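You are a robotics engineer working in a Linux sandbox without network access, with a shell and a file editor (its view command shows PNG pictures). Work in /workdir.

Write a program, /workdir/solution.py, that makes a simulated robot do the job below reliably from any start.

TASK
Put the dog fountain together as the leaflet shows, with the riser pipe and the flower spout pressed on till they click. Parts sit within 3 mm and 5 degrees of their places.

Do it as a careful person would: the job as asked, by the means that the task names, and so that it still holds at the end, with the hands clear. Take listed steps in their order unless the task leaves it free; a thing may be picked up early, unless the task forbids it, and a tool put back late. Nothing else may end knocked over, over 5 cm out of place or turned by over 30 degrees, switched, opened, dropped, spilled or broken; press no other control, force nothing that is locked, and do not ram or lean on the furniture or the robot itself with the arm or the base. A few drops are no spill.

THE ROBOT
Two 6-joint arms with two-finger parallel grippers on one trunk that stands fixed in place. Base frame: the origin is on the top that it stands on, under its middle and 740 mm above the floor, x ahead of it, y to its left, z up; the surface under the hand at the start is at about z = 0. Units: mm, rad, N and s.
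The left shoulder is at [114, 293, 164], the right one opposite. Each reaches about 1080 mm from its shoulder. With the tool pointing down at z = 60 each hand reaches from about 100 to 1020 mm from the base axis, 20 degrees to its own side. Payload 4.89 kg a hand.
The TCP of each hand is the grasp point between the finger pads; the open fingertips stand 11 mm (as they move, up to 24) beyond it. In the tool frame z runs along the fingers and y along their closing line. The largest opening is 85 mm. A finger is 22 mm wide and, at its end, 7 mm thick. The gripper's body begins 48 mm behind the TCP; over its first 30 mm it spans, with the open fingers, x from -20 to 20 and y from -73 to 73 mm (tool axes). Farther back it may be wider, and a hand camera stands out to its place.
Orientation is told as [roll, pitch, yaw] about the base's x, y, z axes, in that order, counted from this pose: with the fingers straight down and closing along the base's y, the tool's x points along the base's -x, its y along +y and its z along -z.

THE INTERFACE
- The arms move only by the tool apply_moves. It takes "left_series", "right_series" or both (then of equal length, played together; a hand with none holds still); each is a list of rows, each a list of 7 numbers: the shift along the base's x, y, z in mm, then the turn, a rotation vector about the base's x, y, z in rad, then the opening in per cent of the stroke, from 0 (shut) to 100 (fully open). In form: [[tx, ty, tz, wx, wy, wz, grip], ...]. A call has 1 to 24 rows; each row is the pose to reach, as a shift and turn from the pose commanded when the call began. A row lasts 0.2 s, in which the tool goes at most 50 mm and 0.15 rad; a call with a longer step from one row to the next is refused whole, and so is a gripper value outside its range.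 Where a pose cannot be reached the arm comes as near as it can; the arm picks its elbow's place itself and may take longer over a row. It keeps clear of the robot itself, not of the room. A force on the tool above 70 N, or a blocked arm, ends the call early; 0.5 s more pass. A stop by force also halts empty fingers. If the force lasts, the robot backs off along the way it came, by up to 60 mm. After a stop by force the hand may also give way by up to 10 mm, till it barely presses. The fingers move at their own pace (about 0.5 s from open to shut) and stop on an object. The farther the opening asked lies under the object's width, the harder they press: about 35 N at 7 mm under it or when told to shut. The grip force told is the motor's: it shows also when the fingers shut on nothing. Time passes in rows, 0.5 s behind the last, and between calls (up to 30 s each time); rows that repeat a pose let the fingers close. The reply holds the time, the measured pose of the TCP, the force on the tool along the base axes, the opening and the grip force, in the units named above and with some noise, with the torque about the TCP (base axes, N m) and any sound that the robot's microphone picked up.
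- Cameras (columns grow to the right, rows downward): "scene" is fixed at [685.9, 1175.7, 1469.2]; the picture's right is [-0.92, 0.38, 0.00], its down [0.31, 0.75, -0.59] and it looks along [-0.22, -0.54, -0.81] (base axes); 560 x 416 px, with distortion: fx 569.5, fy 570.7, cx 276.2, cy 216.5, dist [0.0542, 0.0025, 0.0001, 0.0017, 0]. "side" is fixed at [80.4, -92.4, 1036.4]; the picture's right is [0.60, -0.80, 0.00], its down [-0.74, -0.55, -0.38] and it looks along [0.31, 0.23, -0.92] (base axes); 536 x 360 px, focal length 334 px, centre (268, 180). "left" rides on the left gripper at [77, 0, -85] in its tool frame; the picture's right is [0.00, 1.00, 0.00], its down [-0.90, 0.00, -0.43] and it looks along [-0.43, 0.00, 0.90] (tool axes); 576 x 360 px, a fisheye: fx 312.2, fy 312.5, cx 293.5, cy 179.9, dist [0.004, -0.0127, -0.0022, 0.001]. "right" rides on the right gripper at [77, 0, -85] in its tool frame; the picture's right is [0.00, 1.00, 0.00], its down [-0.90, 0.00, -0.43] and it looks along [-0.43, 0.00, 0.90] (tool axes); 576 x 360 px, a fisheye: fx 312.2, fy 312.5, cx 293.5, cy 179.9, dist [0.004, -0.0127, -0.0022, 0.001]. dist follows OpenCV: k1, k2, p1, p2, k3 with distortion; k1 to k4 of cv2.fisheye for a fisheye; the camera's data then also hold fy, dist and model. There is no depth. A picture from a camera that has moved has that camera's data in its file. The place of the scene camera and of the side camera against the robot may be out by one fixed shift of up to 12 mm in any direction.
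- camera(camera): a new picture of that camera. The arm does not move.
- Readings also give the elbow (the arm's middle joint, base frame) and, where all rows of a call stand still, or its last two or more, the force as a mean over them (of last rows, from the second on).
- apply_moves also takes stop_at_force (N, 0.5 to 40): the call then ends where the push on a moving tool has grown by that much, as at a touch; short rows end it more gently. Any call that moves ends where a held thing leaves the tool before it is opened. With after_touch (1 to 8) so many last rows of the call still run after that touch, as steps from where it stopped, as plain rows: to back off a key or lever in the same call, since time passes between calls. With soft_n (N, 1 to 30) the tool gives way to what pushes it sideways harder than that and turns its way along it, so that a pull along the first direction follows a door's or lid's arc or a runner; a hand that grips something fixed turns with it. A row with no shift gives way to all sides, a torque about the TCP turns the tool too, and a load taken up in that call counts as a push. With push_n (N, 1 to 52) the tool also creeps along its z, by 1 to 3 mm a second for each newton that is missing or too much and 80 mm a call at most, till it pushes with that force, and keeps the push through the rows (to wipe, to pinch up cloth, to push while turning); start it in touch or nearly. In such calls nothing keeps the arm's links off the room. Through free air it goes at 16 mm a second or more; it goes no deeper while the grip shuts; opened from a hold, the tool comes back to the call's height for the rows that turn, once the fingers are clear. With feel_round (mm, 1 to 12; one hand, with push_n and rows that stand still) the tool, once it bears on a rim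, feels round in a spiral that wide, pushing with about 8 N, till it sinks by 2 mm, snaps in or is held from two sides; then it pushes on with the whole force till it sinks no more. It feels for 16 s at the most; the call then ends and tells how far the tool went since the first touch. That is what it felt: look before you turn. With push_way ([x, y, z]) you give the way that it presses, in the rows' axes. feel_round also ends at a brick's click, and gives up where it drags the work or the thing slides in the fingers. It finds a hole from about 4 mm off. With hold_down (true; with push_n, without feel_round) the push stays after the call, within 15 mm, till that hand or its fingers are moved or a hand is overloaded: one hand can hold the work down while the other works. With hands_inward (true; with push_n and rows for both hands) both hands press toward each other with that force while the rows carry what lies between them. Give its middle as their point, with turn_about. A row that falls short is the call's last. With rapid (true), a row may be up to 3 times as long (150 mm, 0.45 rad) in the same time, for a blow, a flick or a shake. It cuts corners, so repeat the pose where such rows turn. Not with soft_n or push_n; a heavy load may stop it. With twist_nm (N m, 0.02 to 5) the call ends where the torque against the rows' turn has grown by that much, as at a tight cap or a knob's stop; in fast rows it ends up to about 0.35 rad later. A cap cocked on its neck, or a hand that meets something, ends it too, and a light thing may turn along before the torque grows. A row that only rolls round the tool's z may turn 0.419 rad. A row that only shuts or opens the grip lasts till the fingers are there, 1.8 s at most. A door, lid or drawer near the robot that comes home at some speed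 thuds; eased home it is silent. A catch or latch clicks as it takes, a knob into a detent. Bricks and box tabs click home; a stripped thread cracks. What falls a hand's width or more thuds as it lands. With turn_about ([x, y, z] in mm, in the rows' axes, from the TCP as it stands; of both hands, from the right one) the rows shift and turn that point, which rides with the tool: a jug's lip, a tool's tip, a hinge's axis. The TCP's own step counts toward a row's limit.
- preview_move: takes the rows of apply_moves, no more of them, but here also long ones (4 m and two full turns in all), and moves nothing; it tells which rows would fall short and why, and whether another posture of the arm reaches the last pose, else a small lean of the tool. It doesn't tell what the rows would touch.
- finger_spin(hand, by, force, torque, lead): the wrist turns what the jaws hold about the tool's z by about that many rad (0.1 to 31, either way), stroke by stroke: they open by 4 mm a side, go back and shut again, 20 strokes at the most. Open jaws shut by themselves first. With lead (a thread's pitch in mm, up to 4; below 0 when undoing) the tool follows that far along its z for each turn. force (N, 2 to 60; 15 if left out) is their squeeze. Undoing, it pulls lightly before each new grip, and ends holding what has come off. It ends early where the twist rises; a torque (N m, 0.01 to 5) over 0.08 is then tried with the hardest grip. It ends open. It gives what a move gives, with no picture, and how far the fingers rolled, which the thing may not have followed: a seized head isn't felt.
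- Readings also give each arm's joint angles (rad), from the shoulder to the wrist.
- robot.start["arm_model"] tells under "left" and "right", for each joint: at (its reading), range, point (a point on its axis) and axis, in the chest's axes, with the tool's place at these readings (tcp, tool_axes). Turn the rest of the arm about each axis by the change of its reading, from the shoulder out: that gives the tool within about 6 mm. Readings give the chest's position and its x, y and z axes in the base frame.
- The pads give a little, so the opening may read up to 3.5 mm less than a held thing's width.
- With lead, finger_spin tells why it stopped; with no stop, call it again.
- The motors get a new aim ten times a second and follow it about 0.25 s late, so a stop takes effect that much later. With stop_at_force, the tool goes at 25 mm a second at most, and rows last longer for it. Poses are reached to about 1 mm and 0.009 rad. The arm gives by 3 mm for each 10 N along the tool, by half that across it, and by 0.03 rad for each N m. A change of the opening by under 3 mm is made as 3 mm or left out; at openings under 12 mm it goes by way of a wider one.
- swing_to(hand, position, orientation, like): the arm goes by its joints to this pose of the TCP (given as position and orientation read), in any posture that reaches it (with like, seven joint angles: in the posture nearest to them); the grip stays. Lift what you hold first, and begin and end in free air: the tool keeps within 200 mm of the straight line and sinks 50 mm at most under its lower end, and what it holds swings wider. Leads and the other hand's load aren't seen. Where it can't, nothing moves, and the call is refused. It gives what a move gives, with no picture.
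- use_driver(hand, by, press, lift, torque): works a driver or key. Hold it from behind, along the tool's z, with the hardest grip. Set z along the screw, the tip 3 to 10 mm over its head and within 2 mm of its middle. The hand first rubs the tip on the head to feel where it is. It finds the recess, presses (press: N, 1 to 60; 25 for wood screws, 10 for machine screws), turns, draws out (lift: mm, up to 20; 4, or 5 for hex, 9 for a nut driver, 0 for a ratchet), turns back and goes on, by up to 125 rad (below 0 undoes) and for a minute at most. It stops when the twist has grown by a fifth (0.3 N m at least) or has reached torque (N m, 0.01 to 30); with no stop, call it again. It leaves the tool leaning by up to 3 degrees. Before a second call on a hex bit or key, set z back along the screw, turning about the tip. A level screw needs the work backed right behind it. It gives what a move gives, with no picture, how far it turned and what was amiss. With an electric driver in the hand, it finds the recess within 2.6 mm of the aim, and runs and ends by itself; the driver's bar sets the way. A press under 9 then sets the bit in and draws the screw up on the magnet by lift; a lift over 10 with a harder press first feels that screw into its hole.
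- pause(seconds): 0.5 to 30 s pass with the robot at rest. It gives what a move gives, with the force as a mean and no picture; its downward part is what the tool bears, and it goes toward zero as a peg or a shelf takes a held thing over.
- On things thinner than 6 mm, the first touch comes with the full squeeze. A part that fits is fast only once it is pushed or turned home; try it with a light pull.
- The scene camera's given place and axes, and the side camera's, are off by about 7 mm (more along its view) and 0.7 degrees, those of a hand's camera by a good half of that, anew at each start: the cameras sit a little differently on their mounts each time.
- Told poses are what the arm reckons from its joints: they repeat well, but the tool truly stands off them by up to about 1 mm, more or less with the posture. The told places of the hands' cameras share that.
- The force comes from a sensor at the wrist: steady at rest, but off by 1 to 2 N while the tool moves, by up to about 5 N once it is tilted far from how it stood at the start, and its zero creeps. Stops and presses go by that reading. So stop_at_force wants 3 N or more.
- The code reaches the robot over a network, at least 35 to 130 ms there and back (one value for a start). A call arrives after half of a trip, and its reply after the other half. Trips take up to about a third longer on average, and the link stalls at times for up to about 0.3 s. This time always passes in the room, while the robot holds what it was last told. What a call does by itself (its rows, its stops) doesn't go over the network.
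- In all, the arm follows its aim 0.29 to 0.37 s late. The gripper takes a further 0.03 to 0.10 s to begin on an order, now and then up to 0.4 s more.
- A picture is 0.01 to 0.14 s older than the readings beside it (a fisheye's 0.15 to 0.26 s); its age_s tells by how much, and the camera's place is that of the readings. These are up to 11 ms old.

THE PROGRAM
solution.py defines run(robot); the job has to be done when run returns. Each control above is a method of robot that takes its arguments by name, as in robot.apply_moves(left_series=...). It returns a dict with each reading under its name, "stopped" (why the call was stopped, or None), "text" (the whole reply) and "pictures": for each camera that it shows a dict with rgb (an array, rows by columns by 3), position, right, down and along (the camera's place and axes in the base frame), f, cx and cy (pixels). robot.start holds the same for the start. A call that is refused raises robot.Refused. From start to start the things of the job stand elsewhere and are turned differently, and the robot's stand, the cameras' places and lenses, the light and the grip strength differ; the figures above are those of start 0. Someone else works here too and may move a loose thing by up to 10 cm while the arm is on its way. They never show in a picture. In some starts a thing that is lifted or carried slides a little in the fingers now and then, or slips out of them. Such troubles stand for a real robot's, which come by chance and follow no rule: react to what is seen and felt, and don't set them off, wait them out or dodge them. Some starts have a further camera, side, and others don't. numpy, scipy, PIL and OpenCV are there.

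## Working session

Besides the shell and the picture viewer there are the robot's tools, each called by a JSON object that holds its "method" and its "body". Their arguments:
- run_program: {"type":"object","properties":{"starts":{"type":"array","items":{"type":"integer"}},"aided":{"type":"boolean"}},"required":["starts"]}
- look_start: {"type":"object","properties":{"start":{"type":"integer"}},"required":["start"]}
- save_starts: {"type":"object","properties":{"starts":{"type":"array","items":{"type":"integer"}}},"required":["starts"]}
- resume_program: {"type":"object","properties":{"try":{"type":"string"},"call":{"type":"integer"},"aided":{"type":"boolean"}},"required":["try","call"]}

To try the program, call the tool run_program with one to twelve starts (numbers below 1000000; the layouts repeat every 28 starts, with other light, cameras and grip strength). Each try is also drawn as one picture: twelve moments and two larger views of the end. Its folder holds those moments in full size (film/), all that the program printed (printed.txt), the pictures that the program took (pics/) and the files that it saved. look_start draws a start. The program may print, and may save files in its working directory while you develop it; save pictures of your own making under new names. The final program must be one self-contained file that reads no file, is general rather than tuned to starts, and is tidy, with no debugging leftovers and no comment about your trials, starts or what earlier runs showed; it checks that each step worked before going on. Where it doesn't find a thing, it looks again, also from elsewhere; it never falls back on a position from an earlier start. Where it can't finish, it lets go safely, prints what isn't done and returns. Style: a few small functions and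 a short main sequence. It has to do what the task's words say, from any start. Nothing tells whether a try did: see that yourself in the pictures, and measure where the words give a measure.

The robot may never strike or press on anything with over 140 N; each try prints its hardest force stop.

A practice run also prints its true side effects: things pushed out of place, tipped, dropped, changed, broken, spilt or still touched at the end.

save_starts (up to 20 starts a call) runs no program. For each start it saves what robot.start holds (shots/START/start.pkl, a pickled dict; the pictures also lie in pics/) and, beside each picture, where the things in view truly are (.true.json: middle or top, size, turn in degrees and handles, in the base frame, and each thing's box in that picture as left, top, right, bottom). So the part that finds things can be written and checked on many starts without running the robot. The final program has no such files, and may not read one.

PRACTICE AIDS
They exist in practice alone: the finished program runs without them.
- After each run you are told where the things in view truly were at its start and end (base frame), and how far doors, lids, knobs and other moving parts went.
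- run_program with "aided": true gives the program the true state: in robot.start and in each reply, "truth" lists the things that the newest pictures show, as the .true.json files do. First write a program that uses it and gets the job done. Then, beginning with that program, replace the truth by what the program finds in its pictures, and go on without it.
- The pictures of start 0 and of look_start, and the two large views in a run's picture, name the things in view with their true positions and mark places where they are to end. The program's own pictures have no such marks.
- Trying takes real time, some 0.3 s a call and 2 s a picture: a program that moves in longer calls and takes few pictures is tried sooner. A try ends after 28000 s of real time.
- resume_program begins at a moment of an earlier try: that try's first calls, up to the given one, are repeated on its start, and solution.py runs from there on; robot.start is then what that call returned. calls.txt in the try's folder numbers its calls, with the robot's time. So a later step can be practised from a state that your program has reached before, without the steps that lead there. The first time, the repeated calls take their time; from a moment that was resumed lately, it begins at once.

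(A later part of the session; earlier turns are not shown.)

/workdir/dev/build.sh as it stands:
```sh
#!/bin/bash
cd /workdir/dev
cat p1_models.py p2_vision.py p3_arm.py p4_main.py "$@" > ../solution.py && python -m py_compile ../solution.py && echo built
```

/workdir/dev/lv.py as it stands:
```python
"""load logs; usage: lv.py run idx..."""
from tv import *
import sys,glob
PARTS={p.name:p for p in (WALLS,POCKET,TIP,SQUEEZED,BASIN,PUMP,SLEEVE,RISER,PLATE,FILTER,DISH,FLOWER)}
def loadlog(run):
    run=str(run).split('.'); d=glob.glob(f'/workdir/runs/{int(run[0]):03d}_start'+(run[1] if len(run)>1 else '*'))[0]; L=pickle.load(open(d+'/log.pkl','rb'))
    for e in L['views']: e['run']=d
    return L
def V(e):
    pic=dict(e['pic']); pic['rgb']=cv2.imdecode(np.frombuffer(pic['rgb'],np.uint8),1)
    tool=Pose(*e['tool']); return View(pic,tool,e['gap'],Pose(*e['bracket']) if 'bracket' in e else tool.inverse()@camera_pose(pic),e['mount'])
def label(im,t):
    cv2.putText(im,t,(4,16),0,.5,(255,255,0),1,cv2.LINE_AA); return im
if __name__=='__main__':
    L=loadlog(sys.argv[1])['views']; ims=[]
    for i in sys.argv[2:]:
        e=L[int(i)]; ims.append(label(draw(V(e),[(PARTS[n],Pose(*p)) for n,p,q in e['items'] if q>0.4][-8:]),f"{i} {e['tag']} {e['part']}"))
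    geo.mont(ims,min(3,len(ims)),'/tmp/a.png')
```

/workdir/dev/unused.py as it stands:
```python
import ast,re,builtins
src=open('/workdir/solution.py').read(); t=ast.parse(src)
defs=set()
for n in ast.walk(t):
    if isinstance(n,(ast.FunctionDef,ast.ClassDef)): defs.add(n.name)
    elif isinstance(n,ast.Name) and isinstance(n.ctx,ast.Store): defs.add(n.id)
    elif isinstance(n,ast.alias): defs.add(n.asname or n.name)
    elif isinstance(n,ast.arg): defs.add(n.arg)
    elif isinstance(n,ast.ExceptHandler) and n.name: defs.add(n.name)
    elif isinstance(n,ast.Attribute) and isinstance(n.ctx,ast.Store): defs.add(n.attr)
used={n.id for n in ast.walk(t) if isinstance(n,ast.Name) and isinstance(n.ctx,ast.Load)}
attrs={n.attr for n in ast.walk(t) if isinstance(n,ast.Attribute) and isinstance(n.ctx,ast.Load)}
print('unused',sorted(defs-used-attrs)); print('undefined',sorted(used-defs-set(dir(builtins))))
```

View /tmp/a.png

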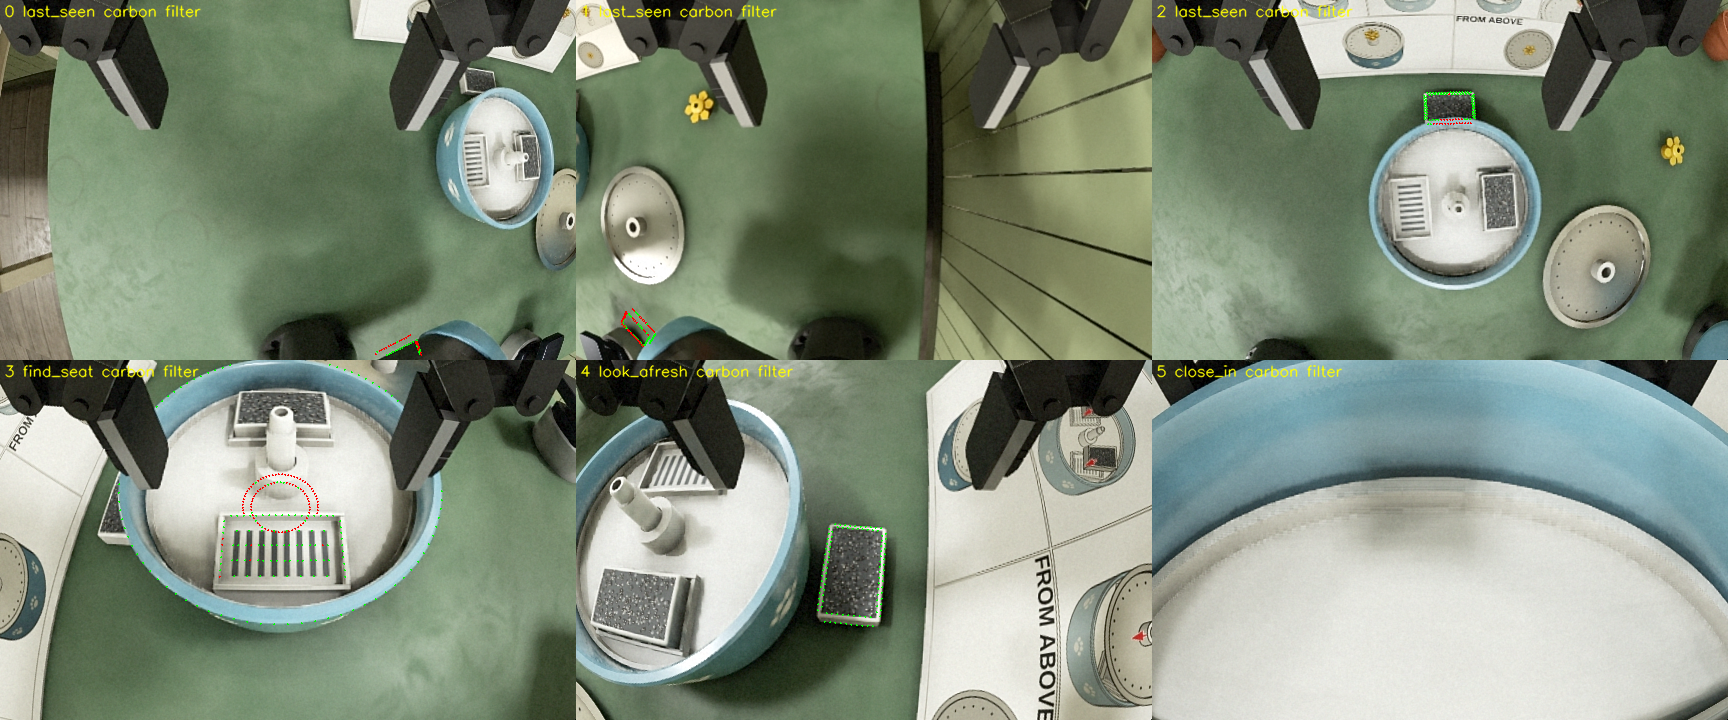

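```bash
cd /workdir/dev; ./build.sh; python unused.py; awk 'length>120' ../solution.py; mkdir -p v50; cp p*.py v50/; cp ../solution.py v50/solution.py
```

```text
built
unused ['_', '__call__', '__init__', '__matmul__', 'run']
undefined []
```

{"method": "run_program", "body": {"starts": [1013,1014,1015,1016,1017,1018,1019,1020,1021,1022,1023,1024]}}

```text
start 1013: the program ran to its end; ended at 393 s after 257 calls; force stops 0; side effects: none; picture: runs/050_start1013/film.png
truly, at the start (base frame, mm): fountain basin middle [296.0, 143.0, 39.0], turned -85.0 degrees; cordless pump middle [202.0, 559.0, 21.0], turned -81.0 degrees; foam sleeve middle [461.0, 447.0, 11.0], turned -106.0 degrees; filter plate middle [256.0, 380.0, 11.0], turned -70.0 degrees; carbon filter middle [431.0, 323.0, 9.0], turned -39.0 degrees; carbon filter middle [495.0, 24.0, 9.0], turned -6.0 degrees; drinking dish middle [288.0, -93.0, 11.0], turned -85.0 degrees; riser pipe middle [122.0, -110.0, 33.0], turned -169.0 degrees; flower spout middle [481.0, -240.0, 17.0], turned -172.0 degrees; leaflet middle [645.0, 131.0, 133.0], turned -87.0 degrees
truly, at the end (base frame, mm): fountain basin middle [296.0, 143.0, 39.0], turned -85.0 degrees; cordless pump middle [296.0, 143.0, 30.0], turned -158.0 degrees; foam sleeve middle [295.0, 143.0, 26.0], turned -108.0 degrees; filter plate middle [295.0, 143.0, 56.0], turned -85.0 degrees; carbon filter middle [301.0, 91.0, 57.0], turned 96.0 degrees; carbon filter middle [290.0, 195.0, 57.0], turned -85.0 degrees; drinking dish middle [295.0, 143.0, 81.0], turned -57.0 degrees; riser pipe middle [296.0, 143.0, 72.0], turned -138.0 degrees; flower spout middle [296.0, 143.0, 112.0], turned -144.0 degrees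; clay flowerpot middle [675.0, -410.0, 44.0], turned 180.0 degrees

start 1014: the program ran to its end; ended at 368 s after 233 calls; force stops 0; side effects: none; picture: runs/050_start1014/film.png
truly, at the start (base frame, mm): fountain basin middle [280.0, 144.0, 39.0], turned -88.0 degrees; cordless pump middle [184.0, 545.0, 21.0], turned -99.0 degrees; foam sleeve middle [341.0, 543.0, 11.0], turned -121.0 degrees; filter plate middle [276.0, 386.0, 11.0], turned -88.0 degrees; carbon filter middle [489.0, 165.0, 9.0], turned 2.0 degrees; carbon filter middle [454.0, -14.0, 9.0], turned -12.0 degrees; drinking dish middle [278.0, -86.0, 11.0], turned -84.0 degrees; riser pipe middle [172.0, -235.0, 33.0], turned -164.0 degrees; flower spout middle [321.0, -272.0, 17.0], turned -173.0 degrees; leaflet middle [646.0, 49.0, 133.0], turned -83.0 degrees; clay flowerpot middle [675.0, -410.0, 44.0], turned -180.0 degrees; clay flowerpot middle [665.0, 730.0, 44.0], turned -180.0 degrees
truly, at the end (base frame, mm): fountain basin middle [280.0, 144.0, 39.0], turned -88.0 degrees; cordless pump middle [280.0, 144.0, 30.0], turned -155.0 degrees; foam sleeve middle [279.0, 144.0, 26.0], turned -137.0 degrees; filter plate middle [279.0, 144.0, 56.0], turned -87.0 degrees; carbon filter middle [283.0, 91.0, 57.0], turned 93.0 degrees; carbon filter middle [277.0, 196.0, 57.0], turned -87.0 degrees; drinking dish middle [280.0, 144.0, 81.0], turned -47.0 degrees; riser pipe middle [280.0, 144.0, 72.0], turned 176.0 degrees; flower spout middle [280.0, 144.0, 112.0], turned -147.0 degrees; clay flowerpot middle [675.0, -410.0, 44.0], turned -180.0 degrees

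start 1015: the program ran to its end; ended at 442 s after 240 calls; force stops 0; side effects: none; picture: runs/050_start1015/film.png
truly, at the start (base frame, mm): fountain basin middle [259.0, 144.0, 39.0], turned -98.0 degrees; cordless pump middle [222.0, 579.0, 21.0], turned -91.0 degrees; foam sleeve middle [406.0, 571.0, 11.0], turned -77.0 degrees; filter plate middle [293.0, 379.0, 11.0], turned -76.0 degrees; carbon filter middle [454.0, 217.0, 9.0], turned 21.0 degrees; carbon filter middle [451.0, 85.0, 9.0], turned 5.0 degrees; drinking dish middle [274.0, -86.0, 11.0], turned -92.0 degrees; riser pipe middle [201.0, -220.0, 33.0], turned -171.0 degrees; flower spout middle [393.0, -243.0, 17.0], turned -142.0 degrees; leaflet middle [630.0, 179.0, 133.0], turned -86.0 degrees; clay flowerpot middle [665.0, 730.0, 44.0], turned 180.0 degrees
truly, at the end (base frame, mm): fountain basin middle [258.0, 144.0, 39.0], turned -98.0 degrees; cordless pump middle [258.0, 144.0, 30.0], turned -151.0 degrees; foam sleeve middle [258.0, 144.0, 26.0], turned -75.0 degrees; filter plate middle [258.0, 144.0, 56.0], turned -94.0 degrees; carbon filter middle [261.0, 196.0, 57.0], turned -95.0 degrees; carbon filter middle [254.0, 92.0, 57.0], turned 86.0 degrees; drinking dish middle [258.0, 143.0, 81.0], turned -68.0 degrees; riser pipe middle [258.0, 144.0, 72.0], turned 172.0 degrees; flower spout middle [258.0, 144.0, 112.0], turned -98.0 degrees; clay flowerpot middle [675.0, -410.0, 44.0], turned 180.0 degrees; leaflet middle [630.0, 179.0, 133.0], turned -86.0 degrees

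start 1016: the program ran to its end; ended at 377 s after 227 calls; force stops 0; side effects: none; picture: runs/050_start1016/film.png
truly, at the start (base frame, mm): fountain basin middle [293.0, 145.0, 39.0], turned -93.0 degrees; cordless pump middle [265.0, 547.0, 21.0], turned -99.0 degrees; foam sleeve middle [398.0, 546.0, 11.0], turned -99.0 degrees; filter plate middle [281.0, 384.0, 11.0], turned -70.0 degrees; carbon filter middle [471.0, 235.0, 9.0], turned 16.0 degrees; carbon filter middle [470.0, 4.0, 9.0], turned 28.0 degrees; drinking dish middle [306.0, -75.0, 11.0], turned -91.0 degrees; riser pipe middle [265.0, -208.0, 33.0], turned -174.0 degrees; flower spout middle [448.0, -254.0, 17.0], turned -162.0 degrees; leaflet middle [641.0, 66.0, 133.0], turned -94.0 degrees
truly, at the end (base frame, mm): fountain basin middle [293.0, 145.0, 39.0], turned -93.0 degrees; cordless pump middle [293.0, 145.0, 30.0], turned -137.0 degrees; foam sleeve middle [292.0, 145.0, 26.0], turned -105.0 degrees; filter plate middle [293.0, 146.0, 56.0], turned -91.0 degrees; carbon filter middle [294.0, 199.0, 57.0], turned -91.0 degrees; carbon filter middle [291.0, 95.0, 57.0], turned 89.0 degrees; drinking dish middle [293.0, 145.0, 81.0], turned -62.0 degrees; riser pipe middle [293.0, 145.0, 72.0], turned -145.0 degrees; flower spout middle [293.0, 145.0, 112.0], turned -152.0 degrees; clay flowerpot middle [675.0, -410.0, 44.0], turned 180.0 degrees

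start 1017: the program ran to its end; ended at 393 s after 243 calls; force stops 0; side effects: none; picture: runs/050_start1017/film.png
truly, at the start (base frame, mm): fountain basin middle [282.0, 140.0, 39.0], turned -91.0 degrees; cordless pump middle [250.0, 558.0, 21.0], turned -77.0 degrees; foam sleeve middle [407.0, 551.0, 11.0], turned -112.0 degrees; filter plate middle [242.0, 398.0, 11.0], turned -87.0 degrees; carbon filter middle [408.0, 296.0, 9.0], turned -27.0 degrees; carbon filter middle [424.0, -42.0, 9.0], turned 29.0 degrees; drinking dish middle [266.0, -86.0, 11.0], turned -90.0 degrees; riser pipe middle [231.0, -269.0, 33.0], turned 148.0 degrees; flower spout middle [310.0, -287.0, 17.0], turned 160.0 degrees; leaflet middle [619.0, 184.0, 133.0], turned -83.0 degrees
truly, at the end (base frame, mm): fountain basin middle [282.0, 140.0, 39.0], turned -91.0 degrees; cordless pump middle [282.0, 140.0, 30.0], turned -132.0 degrees; foam sleeve middle [283.0, 140.0, 26.0], turned -104.0 degrees; filter plate middle [282.0, 140.0, 56.0], turned -90.0 degrees; carbon filter middle [283.0, 88.0, 57.0], turned 90.0 degrees; carbon filter middle [282.0, 192.0, 57.0], turned -89.0 degrees; drinking dish middle [283.0, 140.0, 81.0], turned -61.0 degrees; riser pipe middle [282.0, 140.0, 72.0], turned 142.0 degrees; flower spout middle [282.0, 140.0, 112.0], turned -150.0 degrees; clay flowerpot middle [675.0, -410.0, 44.0], turned 180.0 degrees; leaflet middle [619.0, 184.0, 133.0], turned -83.0 degrees

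start 1018: the program ran to its end; ended at 382 s after 231 calls; force stops 0; side effects: none; picture: runs/050_start1018/film.png
truly, at the start (base frame, mm): fountain basin middle [308.0, 129.0, 39.0], turned -90.0 degrees; cordless pump middle [190.0, 546.0, 21.0], turned -96.0 degrees; foam sleeve middle [385.0, 552.0, 11.0], turned -90.0 degrees; filter plate middle [260.0, 385.0, 11.0], turned -81.0 degrees; carbon filter middle [446.0, 346.0, 9.0], turned -10.0 degrees; carbon filter middle [466.0, 87.0, 9.0], turned 12.0 degrees; drinking dish middle [206.0, -97.0, 11.0], turned -91.0 degrees; riser pipe middle [318.0, -272.0, 33.0], turned -156.0 degrees; flower spout middle [434.0, -269.0, 17.0], turned -171.0 degrees; leaflet middle [643.0, 53.0, 133.0], turned -89.0 degrees; clay flowerpot middle [665.0, 730.0, 44.0], turned 180.0 degrees
truly, at the end (base frame, mm): fountain basin middle [308.0, 129.0, 39.0], turned -90.0 degrees; foam sleeve middle [308.0, 129.0, 26.0], turned -91.0 degrees; filter plate middle [308.0, 128.0, 56.0], turned -89.0 degrees; carbon filter middle [307.0, 181.0, 57.0], turned -88.0 degrees; carbon filter middle [309.0, 76.0, 57.0], turned 92.0 degrees; drinking dish middle [308.0, 129.0, 81.0], turned -62.0 degrees; riser pipe middle [309.0, 129.0, 72.0], turned -128.0 degrees; flower spout middle [309.0, 129.0, 112.0], turned -150.0 degrees; clay flowerpot middle [675.0, -410.0, 44.0], turned 180.0 degrees

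start 1019: the program ran to its end; ended at 400 s after 292 calls; force stops 0; side effects: none; picture: runs/050_start1019/film.png
truly, at the start (base frame, mm): fountain basin middle [291.0, 142.0, 39.0], turned -91.0 degrees; cordless pump middle [124.0, 532.0, 21.0], turned -70.0 degrees; foam sleeve middle [241.0, 553.0, 11.0], turned -113.0 degrees; filter plate middle [246.0, 375.0, 11.0], turned -68.0 degrees; carbon filter middle [494.0, 164.0, 9.0], turned -5.0 degrees; carbon filter middle [430.0, 83.0, 9.0], turned 6.0 degrees; drinking dish middle [296.0, -90.0, 11.0], turned -84.0 degrees; riser pipe middle [204.0, -257.0, 33.0], turned 178.0 degrees; flower spout middle [331.0, -250.0, 17.0], turned -157.0 degrees; leaflet middle [640.0, 130.0, 133.0], turned -87.0 degrees; clay flowerpot middle [675.0, -410.0, 44.0], turned 180.0 degrees
truly, at the end (base frame, mm): fountain basin middle [291.0, 142.0, 39.0], turned -91.0 degrees; filter plate middle [292.0, 141.0, 56.0], turned -90.0 degrees; carbon filter middle [293.0, 89.0, 57.0], turned 90.0 degrees; carbon filter middle [292.0, 192.0, 57.0], turned -90.0 degrees; drinking dish middle [292.0, 142.0, 81.0], turned -53.0 degrees; riser pipe middle [292.0, 142.0, 72.0], turned 154.0 degrees; flower spout middle [292.0, 142.0, 112.0], turned -150.0 degrees; clay flowerpot middle [675.0, -410.0, 44.0], turned 180.0 degrees

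start 1020: the program ran to its end; ended at 381 s after 231 calls; force stops 0; side effects: none; picture: runs/050_start1020/film.png
truly, at the start (base frame, mm): fountain basin middle [288.0, 145.0, 39.0], turned -87.0 degrees; cordless pump middle [268.0, 583.0, 21.0], turned -114.0 degrees; foam sleeve middle [464.0, 508.0, 11.0], turned -89.0 degrees; filter plate middle [289.0, 389.0, 11.0], turned -76.0 degrees; carbon filter middle [440.0, 285.0, 9.0], turned -15.0 degrees; carbon filter middle [485.0, -9.0, 9.0], turned 19.0 degrees; drinking dish middle [305.0, -99.0, 11.0], turned -89.0 degrees; riser pipe middle [284.0, -235.0, 33.0], turned -164.0 degrees; flower spout middle [413.0, -265.0, 17.0], turned 163.0 degrees; leaflet middle [658.0, 171.0, 133.0], turned -92.0 degrees; clay flowerpot middle [665.0, 730.0, 44.0], turned 180.0 degrees; clay flowerpot middle [675.0, -410.0, 44.0], turned 180.0 degrees
truly, at the end (base frame, mm): fountain basin middle [288.0, 145.0, 39.0], turned -87.0 degrees; foam sleeve middle [289.0, 145.0, 26.0], turned -94.0 degrees; filter plate middle [289.0, 145.0, 56.0], turned -87.0 degrees; carbon filter middle [287.0, 196.0, 57.0], turned -88.0 degrees; carbon filter middle [292.0, 93.0, 57.0], turned 93.0 degrees; drinking dish middle [289.0, 145.0, 81.0], turned -61.0 degrees; riser pipe middle [289.0, 145.0, 72.0], turned -134.0 degrees; flower spout middle [289.0, 145.0, 112.0], turned -147.0 degrees; clay flowerpot middle [675.0, -410.0, 44.0], turned 180.0 degrees

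start 1021: the program ran to its end; ended at 371 s after 228 calls; force stops 0; side effects: none; picture: runs/050_start1021/film.png
truly, at the start (base frame, mm): fountain basin middle [268.0, 141.0, 39.0], turned -90.0 degrees; cordless pump middle [195.0, 553.0, 21.0], turned -108.0 degrees; foam sleeve middle [408.0, 536.0, 11.0], turned -89.0 degrees; filter plate middle [281.0, 372.0, 11.0], turned -87.0 degrees; carbon filter middle [466.0, 226.0, 9.0], turned -10.0 degrees; carbon filter middle [472.0, 45.0, 9.0], turned 5.0 degrees; drinking dish middle [297.0, -87.0, 11.0], turned -96.0 degrees; riser pipe middle [278.0, -239.0, 33.0], turned 167.0 degrees; flower spout middle [374.0, -277.0, 17.0], turned 163.0 degrees; leaflet middle [648.0, 245.0, 133.0], turned -93.0 degrees; clay flowerpot middle [665.0, 730.0, 44.0], turned 180.0 degrees
truly, at the end (base frame, mm): fountain basin middle [268.0, 141.0, 39.0], turned -90.0 degrees; cordless pump middle [268.0, 140.0, 30.0], turned 173.0 degrees; foam sleeve middle [268.0, 140.0, 26.0], turned -86.0 degrees; filter plate middle [268.0, 141.0, 56.0], turned -90.0 degrees; carbon filter middle [268.0, 193.0, 57.0], turned -90.0 degrees; carbon filter middle [268.0, 89.0, 57.0], turned 90.0 degrees; drinking dish middle [268.0, 140.0, 81.0], turned -68.0 degrees; riser pipe middle [268.0, 140.0, 72.0], turned -168.0 degrees; flower spout middle [268.0, 140.0, 112.0], turned -150.0 degrees; clay flowerpot middle [675.0, -410.0, 44.0], turned 180.0 degrees; leaflet middle [648.0, 245.0, 133.0], turned -93.0 degrees

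start 1022: the program ran to its end; ended at 371 s after 227 calls; force stops 0; side effects: none; picture: runs/050_start1022/film.png
truly, at the start (base frame, mm): fountain basin middle [300.0, 136.0, 39.0], turned -86.0 degrees; cordless pump middle [243.0, 568.0, 21.0], turned -93.0 degrees; foam sleeve middle [376.0, 574.0, 11.0], turned -91.0 degrees; filter plate middle [269.0, 374.0, 11.0], turned -71.0 degrees; carbon filter middle [443.0, 196.0, 9.0], turned -4.0 degrees; carbon filter middle [471.0, -25.0, 9.0], turned -11.0 degrees; drinking dish middle [295.0, -85.0, 11.0], turned -90.0 degrees; riser pipe middle [332.0, -248.0, 33.0], turned 161.0 degrees; flower spout middle [469.0, -198.0, 17.0], turned -169.0 degrees; leaflet middle [617.0, 270.0, 133.0], turned -93.0 degrees; clay flowerpot middle [665.0, 730.0, 44.0], turned -180.0 degrees
truly, at the end (base frame, mm): fountain basin middle [300.0, 136.0, 39.0], turned -86.0 degrees; cordless pump middle [301.0, 136.0, 30.0], turned -160.0 degrees; foam sleeve middle [301.0, 136.0, 26.0], turned -98.0 degrees; filter plate middle [301.0, 135.0, 56.0], turned -86.0 degrees; carbon filter middle [305.0, 83.0, 57.0], turned 93.0 degrees; carbon filter middle [298.0, 187.0, 57.0], turned -86.0 degrees; drinking dish middle [301.0, 136.0, 81.0], turned -61.0 degrees; riser pipe middle [301.0, 136.0, 72.0], turned -173.0 degrees; flower spout middle [301.0, 136.0, 112.0], turned -147.0 degrees; leaflet middle [617.0, 270.0, 133.0], turned -93.0 degrees; clay flowerpot middle [675.0, -410.0, 44.0], turned -180.0 degrees

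start 1023: the program ran to its end; ended at 445 s after 260 calls; force stops 0; side effects: none; picture: runs/050_start1023/film.png
truly, at the start (base frame, mm): fountain basin middle [232.0, 143.0, 39.0], turned -85.0 degrees; cordless pump middle [229.0, 575.0, 21.0], turned -68.0 degrees; foam sleeve middle [327.0, 538.0, 11.0], turned -97.0 degrees; filter plate middle [259.0, 372.0, 11.0], turned -84.0 degrees; carbon filter middle [414.0, 271.0, 9.0], turned 17.0 degrees; carbon filter middle [401.0, 125.0, 9.0], turned -18.0 degrees; drinking dish middle [227.0, -95.0, 11.0], turned -87.0 degrees; riser pipe middle [179.0, -232.0, 33.0], turned 177.0 degrees; flower spout middle [382.0, -191.0, 17.0], turned 167.0 degrees; leaflet middle [610.0, 95.0, 133.0], turned -89.0 degrees; clay flowerpot middle [615.0, 730.0, 44.0], turned 180.0 degrees
truly, at the end (base frame, mm): fountain basin middle [232.0, 143.0, 39.0], turned -85.0 degrees; cordless pump middle [232.0, 144.0, 30.0], turned -104.0 degrees; foam sleeve middle [232.0, 144.0, 26.0], turned -104.0 degrees; filter plate middle [232.0, 145.0, 56.0], turned -84.0 degrees; carbon filter middle [226.0, 197.0, 57.0], turned -84.0 degrees; carbon filter middle [238.0, 93.0, 57.0], turned 97.0 degrees; drinking dish middle [232.0, 144.0, 81.0], turned -58.0 degrees; riser pipe middle [232.0, 144.0, 72.0], turned 152.0 degrees; flower spout middle [232.0, 144.0, 112.0], turned -144.0 degrees; clay flowerpot middle [625.0, -410.0, 44.0], turned 180.0 degrees

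start 1024: the program ran to its end; ended at 388 s after 230 calls; force stops 0; side effects: none; picture: runs/050_start1024/film.png
truly, at the start (base frame, mm): fountain basin middle [300.0, 137.0, 39.0], turned -89.0 degrees; cordless pump middle [194.0, 578.0, 21.0], turned -123.0 degrees; foam sleeve middle [469.0, 428.0, 11.0], turned -97.0 degrees; filter plate middle [295.0, 378.0, 11.0], turned -78.0 degrees; carbon filter middle [463.0, 292.0, 9.0], turned 3.0 degrees; carbon filter middle [476.0, 85.0, 9.0], turned 22.0 degrees; drinking dish middle [252.0, -88.0, 11.0], turned -93.0 degrees; riser pipe middle [319.0, -272.0, 33.0], turned -148.0 degrees; flower spout middle [422.0, -260.0, 17.0], turned -178.0 degrees; leaflet middle [639.0, 213.0, 133.0], turned -84.0 degrees
truly, at the end (base frame, mm): fountain basin middle [300.0, 137.0, 39.0], turned -89.0 degrees; cordless pump middle [301.0, 137.0, 30.0], turned 162.0 degrees; foam sleeve middle [300.0, 137.0, 26.0], turned -105.0 degrees; filter plate middle [300.0, 137.0, 56.0], turned -87.0 degrees; carbon filter middle [298.0, 189.0, 57.0], turned -87.0 degrees; carbon filter middle [302.0, 85.0, 57.0], turned 93.0 degrees; drinking dish middle [301.0, 137.0, 81.0], turned -64.0 degrees; riser pipe middle [301.0, 137.0, 72.0], turned -123.0 degrees; flower spout middle [301.0, 137.0, 112.0], turned -148.0 degrees; clay flowerpot middle [675.0, -410.0, 44.0], turned 180.0 degrees; leaflet middle [639.0, 213.0, 133.0], turned -84.0 degrees
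```

```bash
cd /workdir; cmp solution.py dev/v50/solution.py && echo same; wc solution.py; ls; ls -d */ ; cat dev/pv.py; cat dev/uv.py
```

```text
same
 1180  6975 55835 solution.py
__pycache__
dev
pics
runs
shots
solution.py
start0
tt.py
tt2.py
__pycache__/
dev/
pics/
runs/
shots/
start0/
"""pv.py RUN_DIR n0 n1 : montage of the program's pictures"""
import sys,glob
from PIL import Image,ImageDraw
fs=sorted(glob.glob(f'/workdir/runs/{sys.argv[1]}/pics/*.png')); fs=[f for f in fs if '/000_' not in f]
fs=fs[int(sys.argv[2]):(int(sys.argv[3]) or None)]
W=min(5,len(fs)); M=Image.new('RGB',(320*W,200*((len(fs)+W-1)//W)))
for i,f in enumerate(fs):
    m=Image.open(f).rotate(180).resize((320,200)); ImageDraw.Draw(m).text((3,3),f.split('/')[-1],fill='yellow'); M.paste(m,(320*(i%W),200*(i//W)))
M.save(sys.argv[4] if len(sys.argv)>4 else '/tmp/a.png')
"""views of an unaided try"""
from lv import *
import json
def uviews(run):
    out=[]
    for f in sorted(glob.glob(f'/workdir/runs/{run}/pics/*.png')):
        if '/000_' in f: continue
        p=json.load(open(f[:-4]+'.json')); p['rgb']=np.array(Image.open(f).convert('RGB'))
        v=View(p,camera_pose(p)@CAMT.inverse(),85,CAMT,np.zeros(6)); v.name=f.split('/')[-1][:-4]; out.append(v)
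    return out
def ucal(vs,basin):
    for side in('right','left'):
        w=[v for v in vs if side in v.name]; m,b=fit_mount(w[1:8],upright(*basin))
        for v in w: v.mount=m
        print(side,m*[1,1,1,1e3,1e3,1e3],b.pos)
```

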